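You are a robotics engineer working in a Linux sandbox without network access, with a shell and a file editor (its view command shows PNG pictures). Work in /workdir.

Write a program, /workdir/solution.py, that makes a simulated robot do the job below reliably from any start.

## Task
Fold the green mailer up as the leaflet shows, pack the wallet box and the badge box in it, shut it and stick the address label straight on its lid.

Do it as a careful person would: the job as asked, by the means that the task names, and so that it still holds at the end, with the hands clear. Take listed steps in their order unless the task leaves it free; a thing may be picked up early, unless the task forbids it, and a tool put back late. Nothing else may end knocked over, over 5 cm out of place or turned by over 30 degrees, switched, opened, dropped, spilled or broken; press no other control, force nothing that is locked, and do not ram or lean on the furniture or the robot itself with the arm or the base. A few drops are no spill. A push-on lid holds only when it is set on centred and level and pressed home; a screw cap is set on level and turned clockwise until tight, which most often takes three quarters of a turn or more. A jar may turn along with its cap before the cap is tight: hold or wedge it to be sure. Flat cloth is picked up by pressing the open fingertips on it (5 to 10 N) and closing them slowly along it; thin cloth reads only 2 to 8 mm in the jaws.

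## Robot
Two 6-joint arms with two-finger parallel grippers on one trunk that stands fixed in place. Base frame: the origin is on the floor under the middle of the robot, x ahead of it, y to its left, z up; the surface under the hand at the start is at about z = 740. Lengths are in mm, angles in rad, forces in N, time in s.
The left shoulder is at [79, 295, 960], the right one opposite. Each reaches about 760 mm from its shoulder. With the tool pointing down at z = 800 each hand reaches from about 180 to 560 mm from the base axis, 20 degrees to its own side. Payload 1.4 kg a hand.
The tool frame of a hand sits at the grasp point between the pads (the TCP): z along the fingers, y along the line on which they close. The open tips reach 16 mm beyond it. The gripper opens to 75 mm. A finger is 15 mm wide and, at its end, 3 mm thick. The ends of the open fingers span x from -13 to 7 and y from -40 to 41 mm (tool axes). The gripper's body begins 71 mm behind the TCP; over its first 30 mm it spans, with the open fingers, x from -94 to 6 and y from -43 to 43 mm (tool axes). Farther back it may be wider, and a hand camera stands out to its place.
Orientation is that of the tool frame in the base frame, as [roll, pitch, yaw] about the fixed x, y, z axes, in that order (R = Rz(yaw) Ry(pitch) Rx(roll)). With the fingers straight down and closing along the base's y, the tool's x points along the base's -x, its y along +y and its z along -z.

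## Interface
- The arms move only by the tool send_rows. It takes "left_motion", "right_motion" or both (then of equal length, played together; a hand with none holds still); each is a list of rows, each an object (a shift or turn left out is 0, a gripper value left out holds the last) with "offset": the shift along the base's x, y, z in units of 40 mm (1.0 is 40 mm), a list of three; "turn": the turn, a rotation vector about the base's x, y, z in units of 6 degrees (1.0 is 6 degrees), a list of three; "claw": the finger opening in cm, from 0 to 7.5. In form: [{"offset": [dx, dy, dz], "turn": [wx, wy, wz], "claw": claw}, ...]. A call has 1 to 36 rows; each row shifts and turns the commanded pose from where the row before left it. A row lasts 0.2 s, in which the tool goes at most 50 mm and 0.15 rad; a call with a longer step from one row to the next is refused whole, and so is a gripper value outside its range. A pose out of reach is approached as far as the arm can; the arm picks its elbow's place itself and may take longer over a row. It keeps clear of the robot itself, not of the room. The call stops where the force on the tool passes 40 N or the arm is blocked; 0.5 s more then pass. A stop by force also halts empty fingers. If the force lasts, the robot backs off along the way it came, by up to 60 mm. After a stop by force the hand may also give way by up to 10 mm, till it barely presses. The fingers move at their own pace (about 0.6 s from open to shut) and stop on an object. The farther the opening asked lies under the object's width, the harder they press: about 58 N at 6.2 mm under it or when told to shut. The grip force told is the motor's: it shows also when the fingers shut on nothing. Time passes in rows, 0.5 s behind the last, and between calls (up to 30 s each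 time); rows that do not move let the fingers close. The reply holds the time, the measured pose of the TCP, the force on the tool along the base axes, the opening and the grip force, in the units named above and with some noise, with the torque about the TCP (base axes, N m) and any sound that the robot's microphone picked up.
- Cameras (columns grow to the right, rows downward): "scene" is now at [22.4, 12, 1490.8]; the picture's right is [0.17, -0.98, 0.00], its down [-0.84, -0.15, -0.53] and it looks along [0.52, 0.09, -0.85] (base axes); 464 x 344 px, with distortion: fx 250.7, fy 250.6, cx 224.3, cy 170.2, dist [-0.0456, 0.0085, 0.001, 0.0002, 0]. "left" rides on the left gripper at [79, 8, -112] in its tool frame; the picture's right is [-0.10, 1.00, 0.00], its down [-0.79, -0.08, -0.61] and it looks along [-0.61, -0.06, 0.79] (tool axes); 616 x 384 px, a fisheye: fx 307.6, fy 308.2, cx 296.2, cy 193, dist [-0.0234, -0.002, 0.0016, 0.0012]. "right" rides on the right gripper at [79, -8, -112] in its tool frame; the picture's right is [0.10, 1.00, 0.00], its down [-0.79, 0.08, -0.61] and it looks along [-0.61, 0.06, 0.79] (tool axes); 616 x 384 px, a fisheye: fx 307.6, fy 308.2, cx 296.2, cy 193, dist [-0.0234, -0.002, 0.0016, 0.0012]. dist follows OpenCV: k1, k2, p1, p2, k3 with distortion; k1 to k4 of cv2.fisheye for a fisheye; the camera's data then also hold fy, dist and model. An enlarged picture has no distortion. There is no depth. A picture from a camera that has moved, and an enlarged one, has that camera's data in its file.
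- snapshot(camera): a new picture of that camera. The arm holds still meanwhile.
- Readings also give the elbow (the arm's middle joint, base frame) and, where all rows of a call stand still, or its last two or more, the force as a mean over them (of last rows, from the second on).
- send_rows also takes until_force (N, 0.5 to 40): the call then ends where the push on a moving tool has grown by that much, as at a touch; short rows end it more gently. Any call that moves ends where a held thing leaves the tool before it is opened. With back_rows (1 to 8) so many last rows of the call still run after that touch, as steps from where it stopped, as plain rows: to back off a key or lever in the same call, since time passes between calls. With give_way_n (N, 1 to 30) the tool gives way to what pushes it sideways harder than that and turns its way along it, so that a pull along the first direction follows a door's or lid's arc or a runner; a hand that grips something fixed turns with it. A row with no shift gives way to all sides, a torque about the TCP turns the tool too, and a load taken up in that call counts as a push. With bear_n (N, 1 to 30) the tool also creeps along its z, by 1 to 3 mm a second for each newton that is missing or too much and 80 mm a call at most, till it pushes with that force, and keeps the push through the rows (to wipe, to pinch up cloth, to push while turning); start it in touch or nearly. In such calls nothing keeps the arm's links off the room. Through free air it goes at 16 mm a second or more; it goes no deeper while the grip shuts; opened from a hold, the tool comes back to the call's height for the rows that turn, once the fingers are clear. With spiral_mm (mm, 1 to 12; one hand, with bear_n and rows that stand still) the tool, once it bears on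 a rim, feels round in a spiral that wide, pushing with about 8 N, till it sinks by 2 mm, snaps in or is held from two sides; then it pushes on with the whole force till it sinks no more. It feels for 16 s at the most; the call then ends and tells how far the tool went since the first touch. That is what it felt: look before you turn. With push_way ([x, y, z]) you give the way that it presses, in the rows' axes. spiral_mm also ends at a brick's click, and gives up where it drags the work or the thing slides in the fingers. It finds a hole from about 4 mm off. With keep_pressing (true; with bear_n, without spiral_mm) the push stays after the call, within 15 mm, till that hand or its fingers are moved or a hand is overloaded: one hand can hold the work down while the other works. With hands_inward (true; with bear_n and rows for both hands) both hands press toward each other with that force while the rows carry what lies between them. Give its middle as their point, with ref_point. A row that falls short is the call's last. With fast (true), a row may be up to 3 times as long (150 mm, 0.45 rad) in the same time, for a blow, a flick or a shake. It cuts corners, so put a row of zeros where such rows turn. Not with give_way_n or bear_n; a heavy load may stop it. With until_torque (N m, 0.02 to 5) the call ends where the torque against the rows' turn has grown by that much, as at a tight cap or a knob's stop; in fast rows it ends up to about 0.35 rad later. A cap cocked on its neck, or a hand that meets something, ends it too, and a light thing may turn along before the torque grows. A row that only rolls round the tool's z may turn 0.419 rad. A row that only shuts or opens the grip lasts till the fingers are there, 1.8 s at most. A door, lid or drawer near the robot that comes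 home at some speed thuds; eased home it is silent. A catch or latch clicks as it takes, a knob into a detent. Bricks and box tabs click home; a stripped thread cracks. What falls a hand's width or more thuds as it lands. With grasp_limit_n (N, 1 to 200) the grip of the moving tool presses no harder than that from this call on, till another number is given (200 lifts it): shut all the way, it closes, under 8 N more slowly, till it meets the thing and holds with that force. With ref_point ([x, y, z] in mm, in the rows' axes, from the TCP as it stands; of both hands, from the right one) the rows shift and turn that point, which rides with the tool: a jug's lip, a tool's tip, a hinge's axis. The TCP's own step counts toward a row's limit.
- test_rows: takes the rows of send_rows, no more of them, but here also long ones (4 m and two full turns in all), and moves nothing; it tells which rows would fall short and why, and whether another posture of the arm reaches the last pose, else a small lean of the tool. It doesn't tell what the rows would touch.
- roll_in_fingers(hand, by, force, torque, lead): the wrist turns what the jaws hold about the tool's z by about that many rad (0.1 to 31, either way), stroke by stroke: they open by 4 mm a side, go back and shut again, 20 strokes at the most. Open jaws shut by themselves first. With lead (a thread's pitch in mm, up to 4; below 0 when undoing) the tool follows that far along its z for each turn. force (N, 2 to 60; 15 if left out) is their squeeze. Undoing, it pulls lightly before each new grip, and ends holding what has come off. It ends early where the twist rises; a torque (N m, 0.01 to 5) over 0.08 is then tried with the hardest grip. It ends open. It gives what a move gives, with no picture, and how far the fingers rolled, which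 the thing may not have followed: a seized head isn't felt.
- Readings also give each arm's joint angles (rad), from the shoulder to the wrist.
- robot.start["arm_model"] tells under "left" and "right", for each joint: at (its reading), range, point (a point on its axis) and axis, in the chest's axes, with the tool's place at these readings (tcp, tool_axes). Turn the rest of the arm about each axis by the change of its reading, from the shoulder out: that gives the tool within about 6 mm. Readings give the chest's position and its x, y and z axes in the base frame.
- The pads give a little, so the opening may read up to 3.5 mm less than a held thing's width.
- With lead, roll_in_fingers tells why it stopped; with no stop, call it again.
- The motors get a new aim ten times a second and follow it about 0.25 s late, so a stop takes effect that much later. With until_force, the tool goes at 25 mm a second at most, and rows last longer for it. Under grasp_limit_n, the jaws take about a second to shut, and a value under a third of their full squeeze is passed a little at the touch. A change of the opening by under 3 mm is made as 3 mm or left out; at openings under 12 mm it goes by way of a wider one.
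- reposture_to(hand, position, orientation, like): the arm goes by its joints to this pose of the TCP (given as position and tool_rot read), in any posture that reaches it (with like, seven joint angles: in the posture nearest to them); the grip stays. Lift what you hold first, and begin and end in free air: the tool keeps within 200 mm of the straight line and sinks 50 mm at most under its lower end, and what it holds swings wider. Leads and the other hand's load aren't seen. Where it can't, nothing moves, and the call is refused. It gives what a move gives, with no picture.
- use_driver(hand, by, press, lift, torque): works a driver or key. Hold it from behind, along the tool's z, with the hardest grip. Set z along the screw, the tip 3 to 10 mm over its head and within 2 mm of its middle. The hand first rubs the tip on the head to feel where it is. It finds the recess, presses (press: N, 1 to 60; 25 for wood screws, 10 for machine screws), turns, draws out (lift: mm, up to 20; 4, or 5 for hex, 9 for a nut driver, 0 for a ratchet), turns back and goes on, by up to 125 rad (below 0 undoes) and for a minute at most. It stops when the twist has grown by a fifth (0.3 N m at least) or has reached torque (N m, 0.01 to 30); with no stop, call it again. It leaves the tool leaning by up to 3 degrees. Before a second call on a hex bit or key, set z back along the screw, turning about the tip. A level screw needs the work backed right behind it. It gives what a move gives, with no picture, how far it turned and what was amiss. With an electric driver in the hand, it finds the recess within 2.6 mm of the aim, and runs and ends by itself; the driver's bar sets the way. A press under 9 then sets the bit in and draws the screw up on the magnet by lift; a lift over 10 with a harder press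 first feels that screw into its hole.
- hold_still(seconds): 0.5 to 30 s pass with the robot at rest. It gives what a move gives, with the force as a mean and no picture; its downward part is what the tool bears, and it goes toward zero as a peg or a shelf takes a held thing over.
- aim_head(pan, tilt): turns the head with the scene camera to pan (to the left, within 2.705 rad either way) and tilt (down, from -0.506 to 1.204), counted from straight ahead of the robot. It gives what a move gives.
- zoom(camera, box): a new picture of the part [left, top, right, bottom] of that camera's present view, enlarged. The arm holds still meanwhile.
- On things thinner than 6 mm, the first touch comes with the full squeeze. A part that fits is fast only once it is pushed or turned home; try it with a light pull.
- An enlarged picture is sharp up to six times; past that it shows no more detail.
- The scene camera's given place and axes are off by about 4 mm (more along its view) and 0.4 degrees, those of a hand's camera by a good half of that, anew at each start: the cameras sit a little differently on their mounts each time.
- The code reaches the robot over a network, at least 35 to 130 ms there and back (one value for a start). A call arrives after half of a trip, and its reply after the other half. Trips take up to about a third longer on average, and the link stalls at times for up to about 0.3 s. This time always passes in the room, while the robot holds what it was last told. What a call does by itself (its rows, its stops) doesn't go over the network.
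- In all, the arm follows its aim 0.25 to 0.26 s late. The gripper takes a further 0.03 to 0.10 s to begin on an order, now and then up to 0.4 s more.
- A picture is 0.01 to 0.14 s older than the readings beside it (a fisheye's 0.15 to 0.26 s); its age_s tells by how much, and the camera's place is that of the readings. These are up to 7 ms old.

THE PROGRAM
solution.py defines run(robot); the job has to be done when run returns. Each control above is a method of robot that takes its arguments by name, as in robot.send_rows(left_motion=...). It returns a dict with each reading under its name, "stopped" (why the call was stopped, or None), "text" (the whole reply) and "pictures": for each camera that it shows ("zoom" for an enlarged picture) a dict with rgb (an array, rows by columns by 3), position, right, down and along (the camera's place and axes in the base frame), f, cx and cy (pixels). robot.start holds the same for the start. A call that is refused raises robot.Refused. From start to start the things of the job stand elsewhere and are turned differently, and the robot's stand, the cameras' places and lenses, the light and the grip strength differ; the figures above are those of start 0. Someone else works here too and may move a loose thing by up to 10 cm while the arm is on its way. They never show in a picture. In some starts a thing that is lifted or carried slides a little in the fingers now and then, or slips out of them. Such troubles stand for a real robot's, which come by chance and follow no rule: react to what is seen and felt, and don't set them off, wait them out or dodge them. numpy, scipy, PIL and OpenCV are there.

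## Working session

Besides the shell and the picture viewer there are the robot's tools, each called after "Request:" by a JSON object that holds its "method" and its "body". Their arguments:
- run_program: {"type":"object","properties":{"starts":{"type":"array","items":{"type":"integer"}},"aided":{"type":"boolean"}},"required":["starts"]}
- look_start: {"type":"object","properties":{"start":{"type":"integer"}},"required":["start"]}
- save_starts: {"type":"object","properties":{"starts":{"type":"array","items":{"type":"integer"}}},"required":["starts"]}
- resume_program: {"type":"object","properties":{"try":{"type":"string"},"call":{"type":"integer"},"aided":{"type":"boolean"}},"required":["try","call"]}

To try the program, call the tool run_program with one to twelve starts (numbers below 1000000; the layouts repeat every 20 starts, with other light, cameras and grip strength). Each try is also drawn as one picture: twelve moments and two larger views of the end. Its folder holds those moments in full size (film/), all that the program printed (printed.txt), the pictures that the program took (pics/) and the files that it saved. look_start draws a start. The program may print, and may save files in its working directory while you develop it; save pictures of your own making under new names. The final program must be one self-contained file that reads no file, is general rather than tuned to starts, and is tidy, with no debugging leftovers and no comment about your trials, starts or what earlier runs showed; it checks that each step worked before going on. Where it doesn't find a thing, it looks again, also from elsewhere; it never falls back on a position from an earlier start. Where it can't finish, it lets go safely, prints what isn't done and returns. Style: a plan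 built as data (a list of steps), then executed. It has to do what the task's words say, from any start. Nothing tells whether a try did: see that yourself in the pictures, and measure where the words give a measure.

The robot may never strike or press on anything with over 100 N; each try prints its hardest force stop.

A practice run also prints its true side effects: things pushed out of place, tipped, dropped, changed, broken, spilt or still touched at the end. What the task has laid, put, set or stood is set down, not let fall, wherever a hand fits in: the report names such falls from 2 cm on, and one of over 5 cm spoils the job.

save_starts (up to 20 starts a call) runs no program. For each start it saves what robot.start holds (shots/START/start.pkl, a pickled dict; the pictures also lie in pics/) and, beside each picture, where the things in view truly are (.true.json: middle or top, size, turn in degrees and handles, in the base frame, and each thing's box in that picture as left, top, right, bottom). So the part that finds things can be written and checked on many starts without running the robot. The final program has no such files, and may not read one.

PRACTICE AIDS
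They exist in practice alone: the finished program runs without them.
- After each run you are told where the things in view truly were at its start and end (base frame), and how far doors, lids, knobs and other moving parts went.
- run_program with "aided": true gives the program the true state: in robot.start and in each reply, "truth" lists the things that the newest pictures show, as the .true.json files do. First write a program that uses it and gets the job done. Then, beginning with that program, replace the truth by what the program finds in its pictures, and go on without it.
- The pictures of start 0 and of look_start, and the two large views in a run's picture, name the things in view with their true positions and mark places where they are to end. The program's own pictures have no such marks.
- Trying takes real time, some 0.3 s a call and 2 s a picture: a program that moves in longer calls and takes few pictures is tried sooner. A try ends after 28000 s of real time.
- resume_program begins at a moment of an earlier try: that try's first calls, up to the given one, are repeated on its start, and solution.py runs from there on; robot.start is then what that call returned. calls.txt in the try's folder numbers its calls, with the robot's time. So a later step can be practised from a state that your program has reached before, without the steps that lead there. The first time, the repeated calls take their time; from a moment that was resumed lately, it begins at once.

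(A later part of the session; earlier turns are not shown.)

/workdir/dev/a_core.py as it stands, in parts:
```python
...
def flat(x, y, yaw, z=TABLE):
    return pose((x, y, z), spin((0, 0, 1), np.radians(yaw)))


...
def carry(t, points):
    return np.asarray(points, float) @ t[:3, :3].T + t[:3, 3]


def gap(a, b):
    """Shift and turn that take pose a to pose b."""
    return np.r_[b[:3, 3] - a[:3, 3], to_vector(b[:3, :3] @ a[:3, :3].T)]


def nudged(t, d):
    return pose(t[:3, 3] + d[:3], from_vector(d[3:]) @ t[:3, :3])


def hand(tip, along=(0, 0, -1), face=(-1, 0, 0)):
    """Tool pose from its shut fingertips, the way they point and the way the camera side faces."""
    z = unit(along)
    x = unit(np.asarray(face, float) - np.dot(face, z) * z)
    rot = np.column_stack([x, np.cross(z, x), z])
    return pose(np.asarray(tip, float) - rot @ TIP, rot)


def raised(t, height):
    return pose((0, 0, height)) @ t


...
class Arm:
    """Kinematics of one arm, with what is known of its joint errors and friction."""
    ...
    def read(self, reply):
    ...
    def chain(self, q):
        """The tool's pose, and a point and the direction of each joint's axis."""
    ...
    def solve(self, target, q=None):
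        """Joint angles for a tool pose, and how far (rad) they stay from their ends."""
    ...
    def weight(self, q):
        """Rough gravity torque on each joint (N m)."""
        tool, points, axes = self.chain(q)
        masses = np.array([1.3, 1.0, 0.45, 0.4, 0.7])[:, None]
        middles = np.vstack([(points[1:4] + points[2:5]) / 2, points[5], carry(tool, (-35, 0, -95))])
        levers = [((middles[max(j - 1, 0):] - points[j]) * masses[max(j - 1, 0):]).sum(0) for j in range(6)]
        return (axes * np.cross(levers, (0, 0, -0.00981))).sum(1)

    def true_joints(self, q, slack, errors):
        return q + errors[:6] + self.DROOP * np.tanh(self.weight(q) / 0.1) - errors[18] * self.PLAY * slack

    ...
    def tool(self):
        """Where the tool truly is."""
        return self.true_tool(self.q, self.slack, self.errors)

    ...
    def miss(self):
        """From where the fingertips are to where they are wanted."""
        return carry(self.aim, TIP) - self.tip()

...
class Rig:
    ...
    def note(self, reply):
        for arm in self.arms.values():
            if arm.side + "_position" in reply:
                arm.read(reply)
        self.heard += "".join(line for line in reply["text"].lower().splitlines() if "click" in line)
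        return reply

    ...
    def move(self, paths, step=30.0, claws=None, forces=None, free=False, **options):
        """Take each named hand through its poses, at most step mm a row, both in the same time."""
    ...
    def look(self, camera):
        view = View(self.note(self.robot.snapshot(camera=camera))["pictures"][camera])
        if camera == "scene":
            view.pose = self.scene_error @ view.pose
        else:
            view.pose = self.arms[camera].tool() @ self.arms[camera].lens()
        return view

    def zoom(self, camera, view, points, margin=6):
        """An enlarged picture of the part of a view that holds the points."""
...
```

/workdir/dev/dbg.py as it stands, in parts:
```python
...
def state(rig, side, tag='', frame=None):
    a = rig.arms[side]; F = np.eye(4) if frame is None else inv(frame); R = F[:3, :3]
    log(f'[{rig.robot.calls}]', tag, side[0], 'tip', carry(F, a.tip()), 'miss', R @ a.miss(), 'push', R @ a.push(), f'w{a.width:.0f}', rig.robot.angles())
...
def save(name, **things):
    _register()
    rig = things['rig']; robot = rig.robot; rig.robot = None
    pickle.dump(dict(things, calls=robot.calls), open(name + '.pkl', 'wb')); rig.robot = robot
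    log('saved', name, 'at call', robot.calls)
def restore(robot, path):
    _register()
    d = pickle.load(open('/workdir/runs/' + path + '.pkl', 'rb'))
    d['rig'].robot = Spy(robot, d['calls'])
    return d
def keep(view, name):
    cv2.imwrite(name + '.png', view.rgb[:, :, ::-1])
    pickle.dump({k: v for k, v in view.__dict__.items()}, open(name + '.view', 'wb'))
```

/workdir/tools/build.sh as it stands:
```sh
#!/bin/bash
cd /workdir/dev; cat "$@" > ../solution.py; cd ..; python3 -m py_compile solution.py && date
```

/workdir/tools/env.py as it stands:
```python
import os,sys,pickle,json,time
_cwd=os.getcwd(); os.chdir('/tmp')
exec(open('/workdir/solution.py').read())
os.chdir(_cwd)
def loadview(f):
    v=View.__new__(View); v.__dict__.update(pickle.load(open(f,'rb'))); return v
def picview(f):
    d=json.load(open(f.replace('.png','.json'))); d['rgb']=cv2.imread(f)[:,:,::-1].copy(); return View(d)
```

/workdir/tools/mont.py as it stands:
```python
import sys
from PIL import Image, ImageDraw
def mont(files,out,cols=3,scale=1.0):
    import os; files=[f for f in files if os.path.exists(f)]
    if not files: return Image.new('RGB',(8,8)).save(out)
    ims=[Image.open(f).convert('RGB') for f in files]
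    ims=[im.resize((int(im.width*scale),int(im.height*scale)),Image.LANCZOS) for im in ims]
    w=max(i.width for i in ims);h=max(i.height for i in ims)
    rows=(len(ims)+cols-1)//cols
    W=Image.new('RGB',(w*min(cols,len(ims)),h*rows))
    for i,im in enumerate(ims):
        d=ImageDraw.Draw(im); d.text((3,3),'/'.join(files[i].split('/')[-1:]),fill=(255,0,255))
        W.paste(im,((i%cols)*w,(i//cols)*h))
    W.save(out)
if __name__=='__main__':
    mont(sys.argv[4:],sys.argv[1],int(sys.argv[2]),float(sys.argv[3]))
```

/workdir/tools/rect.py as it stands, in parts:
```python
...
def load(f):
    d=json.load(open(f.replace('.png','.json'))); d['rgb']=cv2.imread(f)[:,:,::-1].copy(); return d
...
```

View /tmp/m.png

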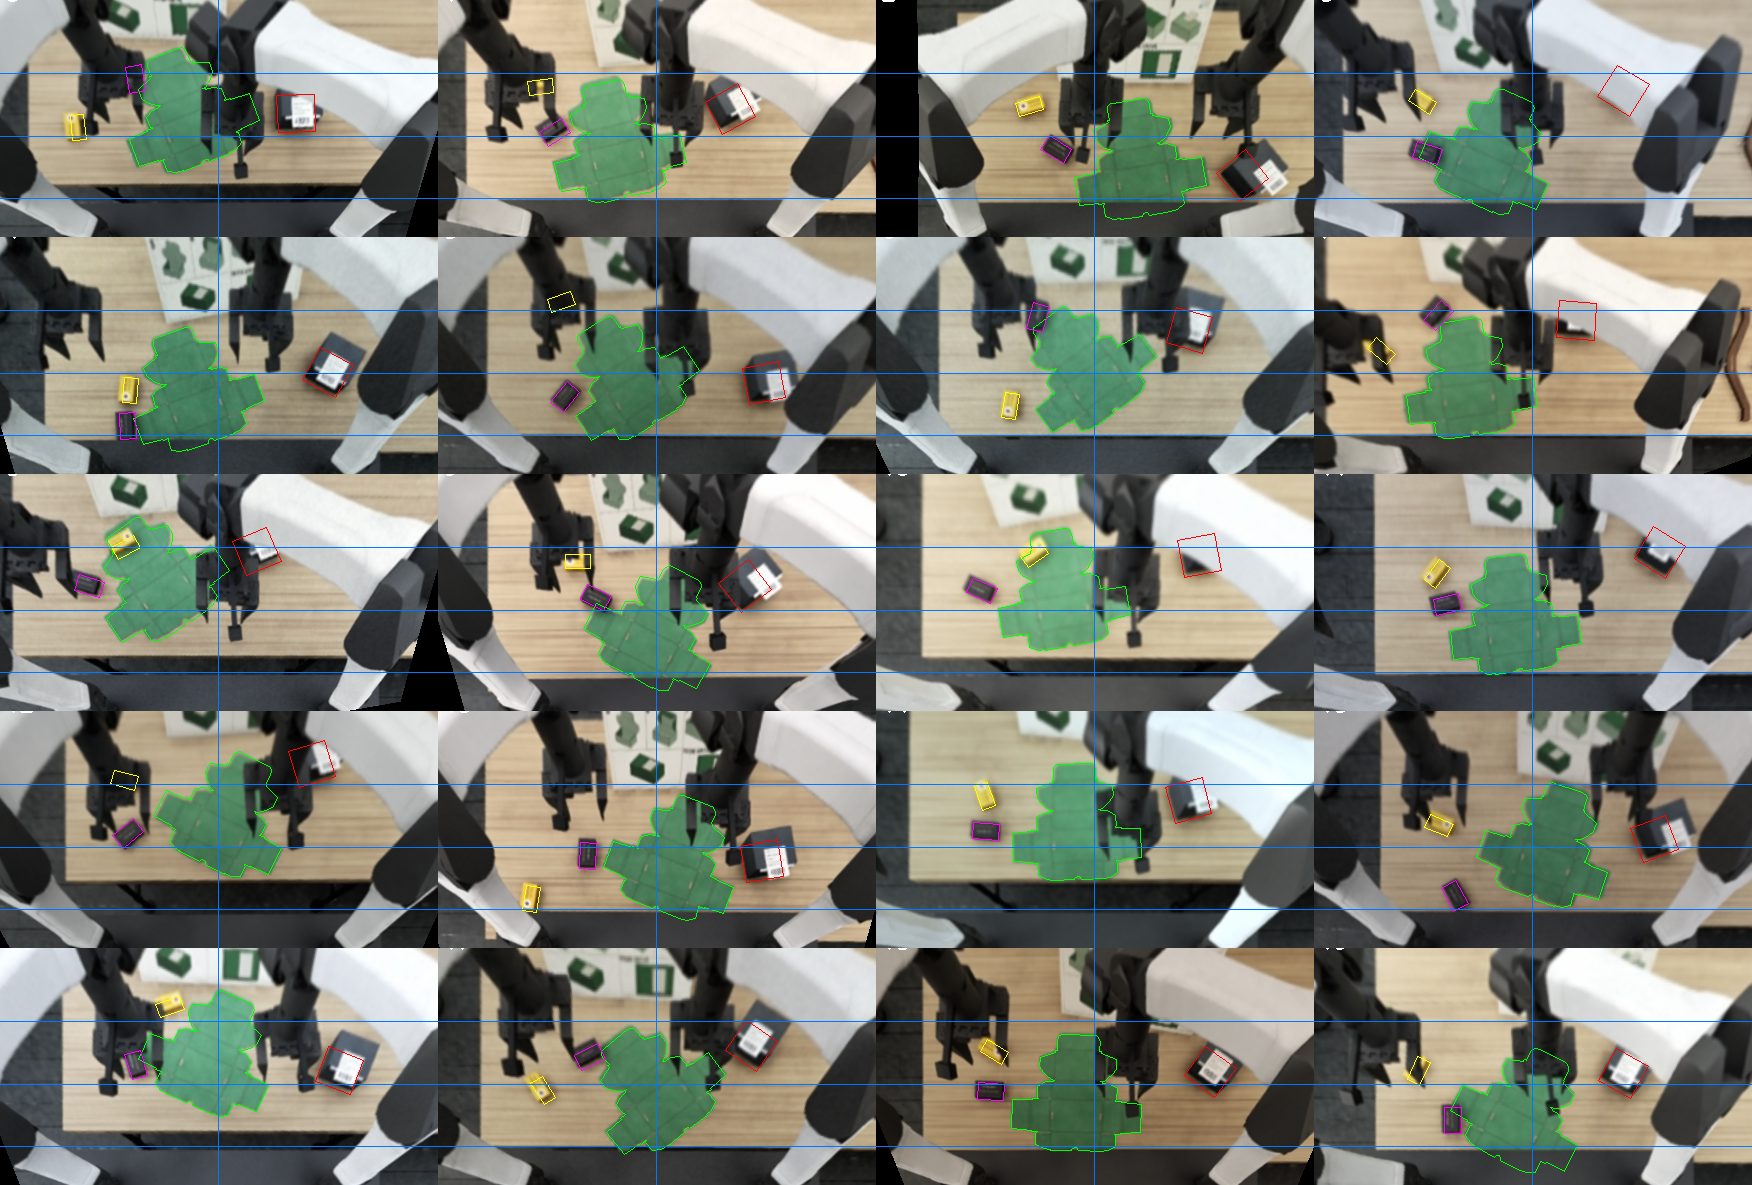

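```bash
cd /workdir && cat > dev/e10.py <<'EOF'
def run(robot):
    d=restore(robot,'009_start14/cal'); rig=d['rig']; M=d['blank']; R=M[:3,:3]
    rng=np.random.default_rng(0); data=[]
    def rec(tag):
        for s,a in rig.arms.items(): data.append((tag,s,a.q.copy(),a.q+a.wound,a.way.copy(),a.weight(a.q),a.miss()))
    for i in range(14):
        P={}
        for s,a in rig.arms.items():
            while True:
                t=hand((rng.uniform(280,520),a.sign*rng.uniform(110,260),rng.uniform(850,900)),(rng.uniform(-0.3,0.6),-a.sign*rng.uniform(-0.1,1.2),-1),(-1,-a.sign*rng.uniform(-1,1),0))
                if a.solve(t)[1]>0.2: break
            P[s]=t
        rig.move({s:raised(t,30) for s,t in P.items()},step=35,free=True); rec('far')
        rig.move(P,step=8,free=True); rec('near')
        if i<6:
            # staircase in joint space: no feed-forward
            for k in ([0.25]*6+[-0.5]*2+[-0.25]*6 if i<3 else []):
                mo={}
                for s,a in rig.arms.items():
                    qc=a.q+a.wound+np.radians(k); st=gap(a.command,a.chain(qc)[0]); a.command=nudged(a.command,st)
                    mo[s+'_motion']=[{"offset": (st[:3] / 40).tolist(), "turn": (np.degrees(st[3:]) / 6).tolist()}]
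                rig.note(rig.robot.send_rows(**mo)); rec('stair')
        if i>=3:
            for amp in ([1.5,-1.35,1.2,-1.05,0.9,-0.75,0.6,0],):
                mo={}
                for s,a in rig.arms.items():
                    q0=2*a.aim_q-a.true_joints(a.aim_q,np.zeros(6),a.errors); rows=[]
                    for k in amp:
                        st=gap(a.command,a.chain(q0+k*a.lag.mean(0))[0]); a.command=nudged(a.command,st)
                        rows+=[{"offset": (st[:3] / 40).tolist(), "turn": (np.degrees(st[3:]) / 6).tolist()},{}]
                    mo[s+'_motion']=rows
                rig.note(rig.robot.send_rows(**mo)); rec('dither')
    pickle.dump(data,open('d.pkl','wb'))
EOF
tools/build.sh a_core.py b_blank.py dbg.py cal_dev.py e10.py
```

```text
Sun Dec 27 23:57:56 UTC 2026
```

Request:
{"method": "resume_program", "body": {"try": "009_start14", "call": 30}}

```text
start 14: the program ran to its end; ended at 178 s after 81 calls; force stops 0; side effects: none; picture: runs/017_start14/film.png
truly, at the start (base frame, mm): green mailer middle [406.0, 57.0, 741.0], turned -88.0 degrees; wallet box middle [450.0, 349.0, 749.0], turned -94.0 degrees; green mailer inside top [410.0, 58.0, 743.0], turned -88.0 degrees; badge box middle [563.0, 351.0, 748.0], turned -160.0 degrees; address label middle [511.0, -311.0, 815.0], turned -75.0 degrees; green mailer right front ear middle [331.0, -48.0, 741.0], turned to -0.0 degrees (shut 90.0, open 0.0); green mailer front wall middle [326.0, 54.0, 741.0], turned to 0.0 degrees (shut 90.0, open 0.0); green mailer right outer wall middle [410.0, -56.0, 741.0], turned to -0.0 degrees (shut 90.0, open 0.0); green mailer right wall top middle [412.0, -88.0, 741.0], turned to -0.0 degrees (shut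 90.0, open 0.0); green mailer right inner wall middle [413.0, -120.0, 741.0], turned to -0.0 degrees (shut 90.0, open 0.0); green mailer right back ear middle [490.0, -42.0, 741.0], turned to 0.0 degrees (shut 90.0, open 0.0); green mailer left front ear middle [323.0, 157.0, 741.0], turned to -0.0 degrees (shut 90.0, open 0.0); green mailer back wall middle [487.0, 60.0, 741.0], turned to -0.0 degrees (shut 90.0, open 0.0); green mailer left outer wall middle [402.0, 170.0, 741.0], turned to -0.0 degrees (shut 90.0, open 0.0); green mailer left wall top middle [401.0, 203.0, 741.0], turned to -0.0 degrees (shut 90.0, open 0.0); green mailer right lid wing middle [570.0, -30.0, 741.0], turned to 0.0 degrees (shut 90.0, open 0.0)
truly, at the end (base frame, mm): green mailer middle [406.0, 57.0, 741.0], turned -88.0 degrees; wallet box middle [450.0, 349.0, 749.0], turned -94.0 degrees; green mailer inside top [410.0, 58.0, 743.0], turned -88.0 degrees; badge box middle [563.0, 351.0, 748.0], turned -160.0 degrees; address label middle [511.0, -311.0, 815.0], turned -75.0 degrees; green mailer left back ear middle [482.0, 163.0, 741.0], turned to 0.0 degrees (shut 90.0, open 0.0); label feeder middle [550.0, -301.0, 777.0], turned -75.0 degrees; green mailer left wall top middle [401.0, 203.0, 741.0], turned to -0.0 degrees (shut 90.0, open 0.0); green mailer left outer wall middle [402.0, 170.0, 741.0], turned to -0.0 degrees (shut 90.0, open 0.0); green mailer left lid wing middle [563.0, 157.0, 741.0], turned to 0.0 degrees (shut 90.0, open 0.0); green mailer left inner wall middle [400.0, 235.0, 741.0], turned to -0.0 degrees (shut 90.0, open 0.0); green mailer back wall middle [487.0, 60.0, 741.0], turned to -0.0 degrees (shut 90.0, open 0.0); green mailer right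 inner wall middle [413.0, -120.0, 741.0], turned to -0.0 degrees (shut 90.0, open 0.0); green mailer lid middle [567.0, 63.0, 741.0], turned to -0.0 degrees (shut 90.0, open 0.0); green mailer left front ear middle [323.0, 157.0, 741.0], turned to -0.0 degrees (shut 90.0, open 0.0); green mailer right wall top middle [412.0, -88.0, 741.0], turned to -0.0 degrees (shut 90.0, open 0.0)
truly, parts that move: green mailer right front ear turns from 90 (shut) to 0 (open) degrees: -0 at the start, -0 to -0 on the way, -0 at the end; green mailer front wall turns from 90 (shut) to 0 (open) degrees: 0 at the start, 0 to 0 on the way, 0 at the end; green mailer right outer wall turns from 90 (shut) to 0 (open) degrees: -0 at the start, -0 to -0 on the way, -0 at the end; green mailer right wall top turns from 90 (shut) to 0 (open) degrees: -0 at the start, -0 to -0 on the way, -0 at the end; green mailer right inner wall turns from 90 (shut) to 0 (open) degrees: -0 at the start, -0 to -0 on the way, -0 at the end; green mailer right back ear turns from 90 (shut) to 0 (open) degrees: 0 at the start, 0 to 0 on the way, 0 at the end; green mailer left front ear turns from 90 (shut) to 0 (open) degrees: -0 at the start, -0 to -0 on the way, -0 at the end; green mailer back wall turns from 90 (shut) to 0 (open) degrees: -0 at the start, -0 to -0 on the way, -0 at the end
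```

```bash
cd /workdir/runs/017_start14 && cat log.txt; python3 - <<'EOF'
import pickle,numpy as np
np.set_printoptions(precision=2,suppress=True,linewidth=200,sign=' ',floatmode='fixed')
D=pickle.load(open('d.pkl','rb'))
R=[d for d in D if d[1]=='right']
last=None
for d in R[:34]:
    print(d[0].ljust(6),'wound',np.degrees(d[3]-d[2]),'moved',np.degrees(d[2]-last) if d[0]=='stair' else d[4]); last=d[2]
for d in R[48:]:
    if d[0]!='far': print(d[0].ljust(6),'wound',np.degrees(d[3]-d[2]),'way',d[4].round(0).astype(int),'g',d[5][1:5],'miss',d[6])
EOF
```

```text
far    wound [ 0.23  0.82  0.38 -0.71 -0.53 -0.38] moved [ 1.00  1.00  1.00 -1.00 -1.00 -1.00]
near   wound [ 0.12  1.12  0.36 -1.02 -0.48 -0.36] moved [ 1.00  1.00  1.00 -1.00 -0.97 -0.91]
stair  wound [ 0.29  0.77  0.41 -0.61 -0.24 -0.00] moved [ 0.07  0.59  0.20 -0.16  0.02 -0.11]
stair  wound [ 0.11  0.99  0.51 -0.18 -0.11  0.11] moved [ 0.43  0.04  0.15 -0.18  0.12  0.14]
stair  wound [ 0.37  0.83  0.03  0.07  0.18  0.15] moved [-0.01  0.41  0.73  0.00 -0.04  0.21]
stair  wound [ 0.15  0.81  0.19  0.40  0.30 -0.07] moved [ 0.47  0.27  0.10 -0.08  0.13  0.47]
stair  wound [ 0.37  0.84  0.10  0.60  0.54  0.24] moved [ 0.03  0.21  0.34  0.05  0.01 -0.06]
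stair  wound [-0.06  0.71  0.33  0.56  0.18 -0.01] moved [ 0.68  0.39  0.01  0.29  0.61  0.50]
stair  wound [-0.23  0.15 -0.01 -0.05 -0.38 -0.43] moved [-0.33  0.05 -0.15  0.12  0.06 -0.08]
stair  wound [-0.56 -0.14 -0.56 -0.01 -0.78 -0.78] moved [-0.17 -0.21  0.05 -0.55 -0.10 -0.15]
stair  wound [-0.38 -0.54 -0.24 -0.06 -0.22 -0.15] moved [-0.43  0.15 -0.56 -0.20 -0.81 -0.88]
stair  wound [-0.51 -0.69 -0.41 -0.13 -0.48 -0.34] moved [-0.11 -0.09 -0.09 -0.18  0.01 -0.07]
stair  wound [-0.57 -0.91 -0.56 -0.14 -0.66 -0.50] moved [-0.19 -0.03 -0.10 -0.24 -0.07 -0.09]
stair  wound [-0.47 -0.97 -0.68 -0.32 -0.82 -0.57] moved [-0.35 -0.19 -0.13 -0.07 -0.09 -0.18]
stair  wound [-0.40 -1.05 -0.27 -0.57 -0.65 -0.13] moved [-0.32 -0.17 -0.66 -0.01 -0.42 -0.69]
stair  wound [-0.48 -0.78 -0.35 -0.51 -0.95 -0.49] moved [-0.18 -0.52 -0.16 -0.31  0.05  0.11]
far    wound [ 0.17  0.64 -0.69  0.95 -0.40  0.07] moved [ 1.00  1.00 -1.00  1.00 -1.00  1.00]
near   wound [ 0.14  0.99  0.05 -0.37 -0.37 -0.04] moved [ 1.00  1.00  1.00 -1.00 -1.00  1.00]
stair  wound [ 0.14  0.92  0.18  0.07 -0.20 -0.18] moved [ 0.25  0.32  0.12 -0.19  0.08  0.39]
stair  wound [ 0.16  0.56  0.20  0.14  0.08  0.20] moved [ 0.24  0.61  0.22  0.18 -0.03 -0.13]
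stair  wound [-0.02  0.81  0.09  0.49  0.15 -0.19] moved [ 0.42 -0.00  0.37 -0.10  0.18  0.63]
stair  wound [ 0.10  0.82  0.12  0.51  0.23  0.06] moved [ 0.14  0.24  0.22  0.23  0.18 -0.00]
stair  wound [ 0.21  0.63 -0.09  0.68  0.45  0.05] moved [ 0.14  0.44  0.46  0.08  0.03  0.26]
stair  wound [ 0.28  0.42  0.06  0.72  0.66  0.31] moved [ 0.18  0.47  0.10  0.21  0.04 -0.01]
stair  wound [ 0.07  0.20 -0.60  0.51  0.20 -0.30] moved [-0.29 -0.29  0.16 -0.30 -0.04  0.11]
stair  wound [-0.31 -0.40 -0.97 -0.07 -0.29 -0.40] moved [-0.12  0.10 -0.13  0.08 -0.01 -0.40]
stair  wound [-0.23 -0.60 -0.53 -0.21 -0.36 -0.19] moved [-0.33 -0.04 -0.69 -0.10 -0.18 -0.47]
stair  wound [-0.37 -0.82 -0.07 -0.14 -0.44 -0.30] moved [-0.11 -0.04 -0.71 -0.33 -0.17 -0.14]
stair  wound [-0.33 -1.03 -0.31 -0.26 -0.69 -0.23] moved [-0.28 -0.03 -0.01 -0.12  0.00 -0.32]
stair  wound [-0.36 -1.31 -0.18 -0.57 -0.45  0.00] moved [-0.22  0.03 -0.38  0.06 -0.50 -0.48]
stair  wound [-0.28 -0.83 -0.36 -0.21 -0.58 -0.31] moved [-0.33 -0.73 -0.06 -0.61 -0.11  0.07]
stair  wound [-0.53 -1.04 -0.53 -0.52 -0.83 -0.36] moved [-0.00 -0.04 -0.09  0.07 -0.00 -0.20]
far    wound [ 0.02 -0.93 -0.00 -0.25  0.26 -0.57] moved [ 1.00 -1.00  1.00 -1.00  1.00 -1.00]
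near   wound [-0.06  0.58  0.31 -0.48  0.31 -0.40] moved [ 1.00  1.00  1.00 -1.00  1.00 -0.95]
near   wound [-0.03  0.68  0.25 -0.54  0.15  0.17] way [ 1  1  1 -1  1  1] g [ 6.84  5.44  0.85  0.05] miss [ 1.07 -1.17  1.38]
dither wound [-0.23 -0.18 -0.13 -0.15 -0.31 -0.13] way [ 1  1  1 -1  1  1] g [ 6.83  5.44  0.85  0.05] miss [ 2.83 -1.04  2.93]
near   wound [-0.18  0.74  0.27 -0.58  0.12 -0.68] way [ 1  1  1 -1  1 -1] g [ 6.01  5.43  0.76 -0.05] miss [ 1.66 -2.28  0.29]
dither wound [-0.28 -0.17 -0.15 -0.01 -0.31 -0.34] way [ 1  1  1 -1  1 -1] g [ 6.01  5.42  0.76 -0.05] miss [ 2.55 -0.82  2.23]
near   wound [-0.40  0.94  0.10 -0.45 -0.64 -0.13] way [-1  1  1 -1 -1  1] g [ 7.79  3.94 -0.42  0.33] miss [ 0.60 -0.17  0.16]
dither wound [-0.06 -0.13 -0.35  0.13 -0.06  0.03] way [-1  1  1 -1 -1  1] g [ 7.79  3.93 -0.42  0.33] miss [ 2.60 -0.95  2.00]
near   wound [ 0.00  0.80  0.16 -0.56  0.19 -0.36] way [ 1  1  1 -1  1  1] g [ 10.94   5.34   0.34   0.33] miss [ 0.70 -0.90  1.77]
dither wound [-0.15 -0.46 -0.52  0.19 -0.01 -0.29] way [ 1  1  1 -1  1  1] g [ 10.93   5.33   0.33   0.33] miss [ 3.31 -2.85  6.63]
near   wound [-0.23  0.89 -0.00 -0.38 -0.60  0.03] way [-1  1  1 -1 -1 -1] g [ 10.47   4.75   0.31   0.49] miss [ 1.30  1.48  2.46]
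dither wound [-0.00 -0.35 -0.04  0.16 -0.19  0.00] way [-1  1  1 -1 -1 -1] g [ 10.48   4.76   0.32   0.49] miss [ 0.46  0.40  3.95]
near   wound [ 0.31  0.71  0.26 -0.30  0.41  0.33] way [ 1  1  1 -1  1  1] g [ 9.75  5.08  0.30  0.30] miss [-1.30  2.54  1.09]
dither wound [-0.07  0.05  0.01  0.02 -0.25 -0.17] way [ 1  1  1 -1  1  1] g [ 9.71  5.10  0.31  0.30] miss [-0.25 -0.30  0.04]
near   wound [ 0.18  1.14 -0.15 -0.25  0.44 -0.39] way [ 1  1  1 -1  1 -1] g [ 6.40  5.42  0.52  0.08] miss [ 1.70  0.43  0.94]
dither wound [ 0.00  0.17 -0.48  0.17  0.05 -0.09] way [ 1  1  1 -1  1 -1] g [ 6.39  5.42  0.52  0.08] miss [ 2.21  0.35  1.55]
near   wound [-0.28  1.14 -0.32 -0.02 -0.45  0.04] way [-1  1  1 -1 -1  1] g [ 10.67   4.90   0.11   0.44] miss [ 1.73  0.23  2.09]
dither wound [-0.13 -0.21 -0.42  0.79 -0.15 -0.18] way [-1  1  1 -1 -1  1] g [ 10.69   4.91   0.12   0.44] miss [ 0.75 -1.78  4.50]
near   wound [-0.44  0.77 -0.19  0.02  0.04 -0.10] way [-1  1  1 -1  1  1] g [ 5.69  4.78  0.62  0.27] miss [ 2.73  0.31  4.68]
dither wound [-0.21  0.40 -0.83  0.03 -0.20 -0.01] way [-1  1  1 -1  1  1] g [ 5.59  4.82  0.63  0.27] miss [ 5.48 -2.06  2.40]
near   wound [ 0.14  0.89 -0.10 -0.15  0.46  0.18] way [ 1  1  1 -1  1  0] g [ 8.43  4.93  0.04  0.18] miss [ 2.81 -0.95  1.95]
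dither wound [-0.11 -0.14 -0.50  0.33 -0.27 -0.19] way [ 1  1  1 -1  1  0] g [ 8.42  4.93  0.04  0.18] miss [ 2.66 -0.67  3.66]
near   wound [-0.26  0.85  0.10  0.07 -0.60  0.03] way [-1  1  1 -1 -1  1] g [ 9.45  5.07  0.55  0.45] miss [-2.35  1.22  0.35]
dither wound [ 0.04 -0.03 -0.44 -0.11 -0.17  0.33] way [-1  1  1 -1 -1  1] g [ 9.40  5.04  0.53  0.45] miss [ 3.32  0.83  3.68]
```

```bash
cd /workdir
cat > dev/e11.py <<'EOF'
def run(robot):
    d=restore(robot,'009_start14/cal'); rig=d['rig']; M=d['blank']; R=M[:3,:3]
    L,Rt=rig.arms['left'],rig.arms['right']
    def H(tip,along=(0,0,-1),face=(0,-1,0)): return M@hand(tip,along,face)
    def pic(name,P=((-100,-120,0),(210,60,60))):
        keep(rig.zoom('scene',scene,carry(M,P)),name)
    def st(tag,s='right'): state(rig,s,tag,M)
    scene=rig.look('scene')
    D=lambda f:{'left':np.array([0,0,-f])}
    hold=H((-20,20,3))
    rig.move({'left':[raised(hold,60),raised(hold,8)]},claws={'left':70},free=True)
    rig.move({'left':hold},step=4,forces=D(6.)); st('press','left')
    for x in (20,40,60): rig.move({'left':H((-20-x,20,3))},step=5,forces=D(6.)); st(f'drag{x}','left')
    rig.move({'left':H((-80,20,3),face=(0.27,-1,0))},step=5,forces=D(6.)); st(f'turn','left')
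    rig.move({'left':H((-80,20,3))},step=5,forces=D(6.)); st(f'turn','left')
    rig.move({'left':H((-5,35,3))},step=5,forces=D(6.)); st(f'back','left')
    rig.move({'left':raised(L.tool(),30)},step=10,free=True); st('up','left')
    m=rig.robot.truth['green mailer']; M=flat(m['centre'][0],m['centre'][1]-3.5,m['yaw']); R=M[:3,:3]
    hold=H((-105,10,3),(0.4,0,-1))
    rig.move({'left':[raised(hold,40),raised(hold,8)]},claws={'left':0},free=True)
    rig.move({'left':hold},step=4,forces=D(20.)); st('hold','left')
    th=np.radians(8); al=(0,np.sin(th),-np.cos(th)); fc=(1,0,0)
    F=lambda *v:{'right':R@np.array(v,float)}
    X=25
    rig.move({'right':[H((X,-119,80),al,fc),H((X,-119,10),al,fc)]},free=True); st('pre')
    save('front',rig=rig,M=M,scene=scene)
    for stroke,angles in enumerate(((5,10,15,20,25,30),(15,30,45,60,90,120,145))):
        rig.move({'right':H((X,-119,0),al,fc)},step=4,forces=F(0,0,-2)); st('down')
        rig.move({'right':H((X,-113,0),al,fc)},step=3,forces=F(0,5,-2)); st('push')
        for a in angles:
            t=np.radians(a); r=61.5 if not stroke else np.interp(a,(0,45,90),(61.5,56,45))
            f=5 if not stroke else np.interp(a,(0,45),(4,0))
            rig.move({'right':H((X,-51.5-r*np.cos(t),r*np.sin(t)),al,fc)},step=3+3*stroke,forces=F(0,f*np.cos(t),-f*np.sin(t)+0.5)); st(f'a{a}')
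        rig.note(rig.robot.hold_still(seconds=3+5*stroke)); st('held'); pic(f's{stroke}')
        rig.move({'right':[H((X,-90,70),al,fc)][:stroke]+[H((X,-125,30),al,fc),H((X,-119,10),al,fc)]},step=8,free=True); st('off')
    pic('b')
    save('done',rig=rig,M=M,scene=scene)
EOF
tools/build.sh a_core.py b_blank.py dbg.py cal_dev.py e11.py
```

```text
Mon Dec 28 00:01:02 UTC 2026
```

Request:
{"method": "resume_program", "body": {"try": "009_start14", "call": 30, "aided": true}}

```text
start 14: the program ran to its end; ended at 113 s after 37 calls; force stops 0; side effects: order box left side is still touched; picture: runs/018_start14/film.png
truly, at the start (base frame, mm): green mailer middle [406.0, 57.0, 741.0], turned -88.0 degrees; wallet box middle [450.0, 349.0, 749.0], turned -94.0 degrees; green mailer inside top [410.0, 58.0, 743.0], turned -88.0 degrees; badge box middle [563.0, 351.0, 748.0], turned -160.0 degrees; address label middle [511.0, -311.0, 815.0], turned -75.0 degrees; green mailer right front ear middle [331.0, -48.0, 741.0], turned to -0.0 degrees (shut 90.0, open 0.0); green mailer front wall middle [326.0, 54.0, 741.0], turned to 0.0 degrees (shut 90.0, open 0.0); green mailer right outer wall middle [410.0, -56.0, 741.0], turned to -0.0 degrees (shut 90.0, open 0.0); green mailer right wall top middle [412.0, -88.0, 741.0], turned to -0.0 degrees (shut 90.0, open 0.0); green mailer right inner wall middle [413.0, -120.0, 741.0], turned to -0.0 degrees (shut 90.0, open 0.0); green mailer right back ear middle [490.0, -42.0, 741.0], turned to 0.0 degrees (shut 90.0, open 0.0); green mailer left front ear middle [323.0, 157.0, 741.0], turned to -0.0 degrees (shut 90.0, open 0.0); green mailer back wall middle [487.0, 60.0, 741.0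], turned to -0.0 degrees (shut 90.0, open 0.0); green mailer left outer wall middle [402.0, 170.0, 741.0], turned to -0.0 degrees (shut 90.0, open 0.0); green mailer left wall top middle [401.0, 203.0, 741.0], turned to -0.0 degrees (shut 90.0, open 0.0); green mailer right lid wing middle [570.0, -30.0, 741.0], turned to 0.0 degrees (shut 90.0, open 0.0)
truly, at the end (base frame, mm): green mailer middle [414.0, 60.0, 742.0], turned -89.0 degrees; wallet box middle [450.0, 349.0, 749.0], turned -94.0 degrees; green mailer inside top [418.0, 61.0, 743.0], turned -89.0 degrees; badge box middle [563.0, 351.0, 748.0], turned -160.0 degrees; address label middle [511.0, -311.0, 815.0], turned -75.0 degrees; green mailer left outer wall middle [412.0, 173.0, 741.0], turned to -0.0 degrees (shut 90.0, open 0.0); green mailer left wall top middle [411.0, 206.0, 741.0], turned to 0.2 degrees (shut 90.0, open 0.0); green mailer front wall middle [334.0, 59.0, 742.0], turned to -0.0 degrees (shut 90.0, open 0.0); green mailer left inner wall middle [410.0, 238.0, 742.0], turned to 0.0 degrees (shut 90.0, open 0.0); green mailer left back ear middle [492.0, 165.0, 742.0], turned to 0.0 degrees (shut 90.0, open 0.0); green mailer right front ear middle [337.0, -44.0, 742.0], turned to 0.0 degrees (shut 90.0, open 0.0); green mailer left front ear middle [333.0, 161.0, 742.0], turned to 0.0 degrees (shut 90.0, open 0.0); green mailer back wall middle [496.0, 62.0, 742.0], turned to 0.0 degrees (shut 90.0, open 0.0); green mailer right outer wall middle [417.0, -53.0, 742.0], turned to 0.0 degrees (shut 90.0, open 0.0); green mailer left lid wing middle [573.0, 158.0, 742.0], turned to 0.0 degrees (shut 90.0, open 0.0); green mailer right wall top middle [418.0, -85.0, 742.0],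 turned to -0.0 degrees (shut 90.0, open 0.0)
truly, parts that move: green mailer right front ear turns from 90 (shut) to 0 (open) degrees: -0 at the start, -0 to -0 on the way, 0 at the end; green mailer front wall turns from 90 (shut) to 0 (open) degrees: 0 at the start, 0 to 0 on the way, -0 at the end; green mailer right outer wall turns from 90 (shut) to 0 (open) degrees: -0 at the start, -0 to -0 on the way, 0 at the end; green mailer right wall top turns from 90 (shut) to 0 (open) degrees: -0 at the start, -0 to -0 on the way, -0 at the end; green mailer right inner wall turns from 90 (shut) to 0 (open) degrees: -0 at the start, -0 to -0 on the way, -0 at the end; green mailer right back ear turns from 90 (shut) to 0 (open) degrees: 0 at the start, 0 to 0 on the way, 0 at the end; green mailer left front ear turns from 90 (shut) to 0 (open) degrees: -0 at the start, -0 to -0 on the way, 0 at the end; green mailer back wall turns from 90 (shut) to 0 (open) degrees: -0 at the start, -0 to -0 on the way, 0 at the end
```

```bash
cd /workdir/runs/018_start14 && cat log.txt; python3 ../../tools/mont.py /tmp/m.png 3 0.8 s0.png s1.png b.png
```

```text
[33] press l tip [-19.6  17.6   2.4] miss [-0.4  2.4  0.6] push [ 0.4 -0.3 -6.1] w70  M=[406.0, 57.0, 741.0] -88.0 t0
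[34] drag20 l tip [-28.1  19.6   3.4] miss [-11.9   0.4  -0.4] push [-0.8  0.5 -2.1] w70  M=[408.0, 65.0, 741.0] -88.0 t0
[35] drag40 l tip [-47.7  21.9   3.8] miss [-12.3  -1.9  -0.8] push [-1.1  0.3 -2. ] w70  M=[409.0, 81.0, 741.0] -89.0 t0
[36] drag60 l tip [-66.7  23.6   4. ] miss [-13.3  -3.6  -1. ] push [-1.4  0.2 -2. ] w70  M=[409.0, 97.0, 741.0] -89.0 t0
[37] turn l tip [-71.   32.7   3.9] miss [ -9.  -12.7  -0.9] push [-0.5 -0.4 -2. ] w70  M=[408.0, 99.0, 741.0] -89.0 t0
[38] turn l tip [-70.2  23.5   2.7] miss [-9.8 -3.5  0.3] push [-0.7 -0.5 -4.3] w70  M=[408.0, 100.0, 741.0] -90.0 t0
[39] back l tip [-19.4  31.7   3. ] miss [14.4  3.3  0. ] push [ 0.7 -0.6 -5.7] w70  M=[414.0, 61.0, 741.0] -89.0 t0
[40] up l tip [-19.7  31.6  32.2] miss [0.4 0.2 0.8] push [-0.2  0.   1.4] w71  M=[414.0, 60.0, 741.0] -89.0 t0
[42] hold l tip [-112.     6.1    0.3] miss [7.  3.9 2.7] push [  1.1  -0.9 -19.2] w0  M=[414.0, 60.0, 742.0] -89.0 t0
[43] pre r tip [  30.5 -119.7    5.3] miss [-5.5  0.7  4.7] push [ 0.   0.  -0.2] w0  M=[414.0, 60.0, 742.0] -89.0 t0
saved front at call 43
[44] down r tip [  34.5 -121.7   -7.9] miss [-9.5  2.7  7.9] push [-0.   0.  -0.2] w0  M=[414.0, 60.0, 742.0] -89.0 t0
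[45] push r tip [  33.8 -117.3   -7.5] miss [-8.8  4.3  7.5] push [-0.2  3.9 -0.7] w0  M=[414.0, 60.0, 742.0] -89.0 t0
[46] a5 r tip [  33.9 -117.    -6.5] miss [-8.9  4.2 11.8] push [-0.3  3.3  6. ] w0  M=[414.0, 60.0, 742.0] -89.0 t0
[47] a10 r tip [  33.7 -117.    -3.4] miss [-8.7  4.9 14.1] push [-0.1  3.6  6.5] w0  M=[414.0, 60.0, 742.0] -89.0 t0
[48] a15 r tip [  34.  -116.8    0.2] miss [-9.   5.9 15.7] push [-0.   3.4  6.7] w0  M=[414.0, 60.0, 742.0] -89.0 t0
[49] a20 r tip [ 18.3 -84.   29.1] miss [  6.7 -25.3  -8.1] push [0.3 0.7 0.4] w0  M=[414.0, 60.0, 742.0] -89.0 t0
[50] a25 r tip [ 17.3 -82.   30.1] miss [  7.7 -25.2  -4.1] push [0.1 0.1 0.5] w0  M=[414.0, 60.0, 742.0] -89.0 t0
[51] a30 r tip [ 18.2 -80.1  31.1] miss [  6.8 -24.7  -0.4] push [ 0.1 -0.3  1. ] w0  M=[414.0, 60.0, 742.0] -89.0 t0
[52] held r tip [ 17.9 -79.7  32. ] miss [  7.1 -25.   -1.3] push [ 0.2 -0.3  0.7] w0  M=[414.0, 60.0, 742.0] -89.0 t0
[54] off r tip [  31.7 -120.5    5.1] miss [-6.7  1.5  4.9] push [-0.1  0.2 -0.3] w0  M=[414.0, 60.0, 742.0] -89.0 t0
[55] down r tip [  29.8 -119.7   -6.7] miss [-4.8  0.7  6.7] push [ 0.   0.1 -0.3] w0  M=[414.0, 60.0, 742.0] -89.0 t0
[56] push r tip [  32.5 -117.4   -7.4] miss [-7.5  4.4  7.4] push [-0.2  4.5 -1.9] w0  M=[414.0, 60.0, 742.0] -89.0 t0
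[57] a15 r tip [  26.8 -102.1   11.4] miss [-1.8 -7.1  4.1] push [-0.3  0.1  3.4] w0  M=[414.0, 60.0, 742.0] -89.0 t0
[58] a30 r tip [ 22.5 -92.4  29.7] miss [ 2.5 -9.2 -0.7] push [ 0.1 -0.3  0.9] w0  M=[414.0, 60.0, 742.0] -89.0 t0
[59] a45 r tip [ 24.2 -88.6  41.6] miss [ 0.8 -2.5 -2. ] push [-0.1 -0.4  0.4] w0  M=[414.0, 60.0, 742.0] -89.0 t0
[60] a60 r tip [ 24.3 -74.2  47.6] miss [ 0.7 -3.5 -2.3] push [ 0.1 -0.1 -0.1] w0  M=[414.0, 60.0, 742.0] -89.0 t0
[61] a90 r tip [ 23.1 -49.1  47.8] miss [ 1.9 -2.4 -2.8] push [ 0.1  0.  -0.1] w0  M=[414.0, 60.0, 742.0] -89.0 t0
[62] a120 r tip [ 23.6 -27.3  42.2] miss [ 1.4 -1.7 -3.2] push [ 0.1  0.  -0.4] w0  M=[414.0, 60.0, 742.0] -89.0 t0
[63] a145 r tip [ 24.5 -14.1  27.5] miss [ 0.5 -0.5 -1.7] push [-0.   0.1 -0.1] w0  M=[414.0, 60.0, 742.0] -89.0 t0
[64] held r tip [ 24.7 -13.5  27.4] miss [ 0.3 -1.1 -1.6] push [-0.   0.  -0.1] w0  M=[414.0, 60.0, 742.0] -89.0 t0
[66] off r tip [  31.1 -122.2    6. ] miss [-6.1  3.2  4. ] push [ 0.   0.1 -0.2] w0  M=[414.0, 60.0, 742.0] -89.0 t0
saved done at call 67
```

View /tmp/m.png

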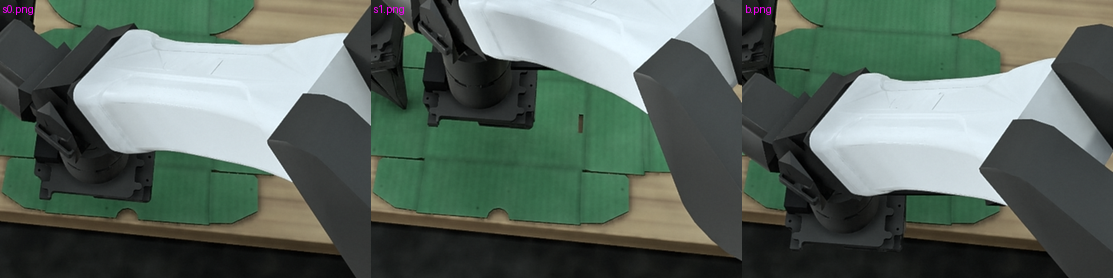

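```bash
cd /workdir
cat > dev/e12.py <<'EOF'
def run(robot):
    d=restore(robot,'009_start14/cal'); rig=d['rig']; M=d['blank']; R=M[:3,:3]
    L,Rt=rig.arms['left'],rig.arms['right']
    def H(tip,along=(0,0,-1),face=(0,-1,0)): return M@hand(tip,along,face)
    def pic(name,P=((-100,-60,0),(130,260,60))):
        keep(rig.zoom('scene',scene,carry(M,P)),name)
    def st(tag,s='right'): state(rig,s,tag,M)
    scene=rig.look('scene')
    D=lambda f:{'left':np.array([0,0,-f])}
    hold=H((-40,150,3),(0.4,0,-1))
    rig.move({'left':[raised(hold,60),raised(hold,8)]},claws={'left':0},free=True)
    rig.move({'left':hold},step=4,forces=D(18.)); st('hold','left')
    tl=lambda d:(-np.sin(np.radians(d)),0,-np.cos(np.radians(d)))
    F=lambda *v:{'right':R@np.array(v,float)}
    Y=170
    rig.move({'right':[H((132,Y,80),tl(8)),H((132,Y,10),tl(8))]},free=True); st('pre')
    save('wing',rig=rig,M=M,scene=scene)
    rig.move({'right':H((131,Y,0),tl(8))},step=4,forces=F(0,0,-2)); st('down')
    rig.move({'right':H((124,Y,0),tl(8))},step=3,forces=F(-5,0,-2)); st('push')
    for a in (5,10,15,20,25,30,35,40):
        t=np.radians(a); r=52.7; f=4
        rig.move({'right':H((71.5+r*np.cos(t),Y,r*np.sin(t)),tl(8))},step=3,forces=F(-f*np.cos(t),0,-f*np.sin(t)+0.5)); st(f'a{a}')
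    rig.note(rig.robot.hold_still(seconds=3)); st('held'); rig.look('right')
    rig.move({'right':[H((135,Y,35),tl(8)),H((135,Y,10),tl(50))]},step=8,free=True); st('off'); rig.look('right'); pic('b'); st('')
    save('done',rig=rig,M=M,scene=scene)
EOF
tools/build.sh a_core.py b_blank.py dbg.py cal_dev.py e12.py
```

```text
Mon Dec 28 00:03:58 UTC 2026
```

Request:
{"method": "resume_program", "body": {"try": "009_start14", "call": 30, "aided": true}}

```text
start 14: the program crashed; ended at 49 s after 1 calls; force stops 0; side effects: none; picture: runs/019_start14/film.png
truly, at the start (base frame, mm): green mailer middle [406.0, 57.0, 741.0], turned -88.0 degrees; wallet box middle [450.0, 349.0, 749.0], turned -94.0 degrees; green mailer inside top [410.0, 58.0, 743.0], turned -88.0 degrees; badge box middle [563.0, 351.0, 748.0], turned -160.0 degrees; address label middle [511.0, -311.0, 815.0], turned -75.0 degrees; green mailer right front ear middle [331.0, -48.0, 741.0], turned to -0.0 degrees (shut 90.0, open 0.0); green mailer front wall middle [326.0, 54.0, 741.0], turned to 0.0 degrees (shut 90.0, open 0.0); green mailer right outer wall middle [410.0, -56.0, 741.0], turned to -0.0 degrees (shut 90.0, open 0.0); green mailer right wall top middle [412.0, -88.0, 741.0], turned to -0.0 degrees (shut 90.0, open 0.0); green mailer right inner wall middle [413.0, -120.0, 741.0], turned to -0.0 degrees (shut 90.0, open 0.0); green mailer right back ear middle [490.0, -42.0, 741.0], turned to 0.0 degrees (shut 90.0, open 0.0); green mailer left front ear middle [323.0, 157.0, 741.0], turned to -0.0 degrees (shut 90.0, open 0.0); green mailer back wall middle [487.0, 60.0, 741.0], turned to -0.0 degrees (shut 90.0, open 0.0); green mailer left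 outer wall middle [402.0, 170.0, 741.0], turned to -0.0 degrees (shut 90.0, open 0.0); green mailer left wall top middle [401.0, 203.0, 741.0], turned to -0.0 degrees (shut 90.0, open 0.0); green mailer right lid wing middle [570.0, -30.0, 741.0], turned to 0.0 degrees (shut 90.0, open 0.0)
truly, at the end (base frame, mm): green mailer middle [406.0, 57.0, 741.0], turned -88.0 degrees; wallet box middle [450.0, 349.0, 749.0], turned -94.0 degrees; green mailer inside top [410.0, 58.0, 743.0], turned -88.0 degrees; badge box middle [563.0, 351.0, 748.0], turned -160.0 degrees; address label middle [511.0, -311.0, 815.0], turned -75.0 degrees; green mailer left inner wall middle [400.0, 235.0, 741.0], turned to -0.0 degrees (shut 90.0, open 0.0); green mailer left wall top middle [401.0, 203.0, 741.0], turned to -0.0 degrees (shut 90.0, open 0.0); label feeder middle [550.0, -301.0, 777.0], turned -75.0 degrees; green mailer left front ear middle [323.0, 157.0, 741.0], turned to -0.0 degrees (shut 90.0, open 0.0); green mailer left outer wall middle [402.0, 170.0, 741.0], turned to -0.0 degrees (shut 90.0, open 0.0); green mailer right inner wall middle [413.0, -120.0, 741.0], turned to -0.0 degrees (shut 90.0, open 0.0); green mailer left back ear middle [482.0, 163.0, 741.0], turned to 0.0 degrees (shut 90.0, open 0.0); green mailer right wall top middle [412.0, -88.0, 741.0], turned to -0.0 degrees (shut 90.0, open 0.0); green mailer right front ear middle [331.0, -48.0, 741.0], turned to -0.0 degrees (shut 90.0, open 0.0); green mailer front wall middle [326.0, 54.0, 741.0], turned to 0.0 degrees (shut 90.0, open 0.0); green mailer right outer wall middle [410.0, -56.0, 741.0], turned to -0.0 degrees (shut 90.0, open 0.0)
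truly, parts that move: green mailer right front ear turns from 90 (shut) to 0 (open) degrees: -0 at the start, -0 to -0 on the way, -0 at the end; green mailer front wall turns from 90 (shut) to 0 (open) degrees: 0 at the start, 0 to 0 on the way, 0 at the end; green mailer right outer wall turns from 90 (shut) to 0 (open) degrees: -0 at the start, -0 to -0 on the way, -0 at the end; green mailer right wall top turns from 90 (shut) to 0 (open) degrees: -0 at the start, -0 to -0 on the way, -0 at the end; green mailer right inner wall turns from 90 (shut) to 0 (open) degrees: -0 at the start, -0 to -0 on the way, -0 at the end; green mailer right back ear turns from 90 (shut) to 0 (open) degrees: 0 at the start, 0 to 0 on the way, 0 at the end; green mailer left front ear turns from 90 (shut) to 0 (open) degrees: -0 at the start, -0 to -0 on the way, -0 at the end; green mailer back wall turns from 90 (shut) to 0 (open) degrees: -0 at the start, -0 to -0 on the way, -0 at the end
Traceback (most recent call last):
  File "solution.py", line 637, in run
    rig.move({'left':[raised(hold,60),raised(hold,8)]},claws={'left':0},free=True)
    ~~~~~~~~^^^^^^^^^^^^^^^^^^^^^^^^^^^^^^^^^^^^^^^^^^^^^^^^^^^^^^^^^^^^^^^^^^^^^^
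  File "solution.py", line 330, in move
    rows = [self.arms[side].row(path[min(i, len(path) - 1)], force)
            ~~~~~~~~~~~~~~~~~~~^^^^^^^^^^^^^^^^^^^^^^^^^^^^^^^^^^^^
  File "solution.py", line 208, in row
    raise Trouble(f"the {self.side} hand can't reach {np.round(target[:3, 3])}")
sol.Trouble: the left hand can't reach [539. 124. 828.]
```

```bash
cd /workdir/runs/019_start14 && cat log.txt; python3 ../../tools/mont.py /tmp/m.png 3 0.8 pics/*_right.png b.png
```

```text
(no output)
```

View /tmp/m.png

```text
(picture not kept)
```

```bash
cd /workdir && python3 - <<'EOF'
exec(open('/workdir/tools/env.py').read())
st=pickle.load(open('/workdir/shots/14/start.pkl','rb'))
A=Arm(st,'left')
print(np.degrees(A.limits).T)
t,p,a=A.chain(np.array([0,0.5,1.5,np.pi/2+0.5-1.5,np.pi/2,0])); print(p,a,t)
for pitch in (-30,0,30,60):
  for z in (743,800,860,920):
    ok=[r for r in range(60,800,10) if A.solve(hand((79+r,295,z),(np.sin(np.radians(pitch)),0,-np.cos(np.radians(pitch))),(-np.cos(np.radians(pitch)),0,-np.sin(np.radians(pitch)))))[1]>0.05]
    print(pitch,z,ok and (ok[0],ok[-1]))
print(A.solve(hand((539,124,812),(0,-0.4,-1))))
EOF
```

```text
[[-148.  -88.    2.  -88.    2. -118.]
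 [ 173.  118.  175.   88.  178.  118.]]
[[  59.9  300.   919.1]
 [  79.9  300.   960. ]
 [ 206.5  300.  1191.7]
 [ 454.2  299.9 1144.3]
 [ 527.5  300.  1103.4]
 [ 513.3  300.  1052.4]] [[ 0.   0.  -1. ]
 [ 0.   1.   0. ]
 [ 0.   1.   0. ]
 [ 0.   1.   0. ]
 [ 0.8 -0.   0.5]
 [-0.5  0.   0.8]] [[ -0.8   0.    0.5 547. ]
 [  0.    1.   -0.  299.9]
 [ -0.5  -0.   -0.8 918.3]
 [  0.    0.    0.    1. ]]
-30 743 (60, 320)
-30 800 (60, 290)
-30 860 (60, 250)
-30 920 (60, 150)
0 743 (60, 470)
0 800 (60, 460)
0 860 (60, 440)
0 920 (60, 400)
30 743 (190, 600)
30 800 (140, 590)
30 860 (60, 580)
30 920 (60, 560)
60 743 (330, 710)
60 800 (300, 710)
60 860 (280, 710)
60 920 (170, 700)
(array([0.2, 1.4, 0.3, 1.4, 1.2, 0.2]), -9.0)
```

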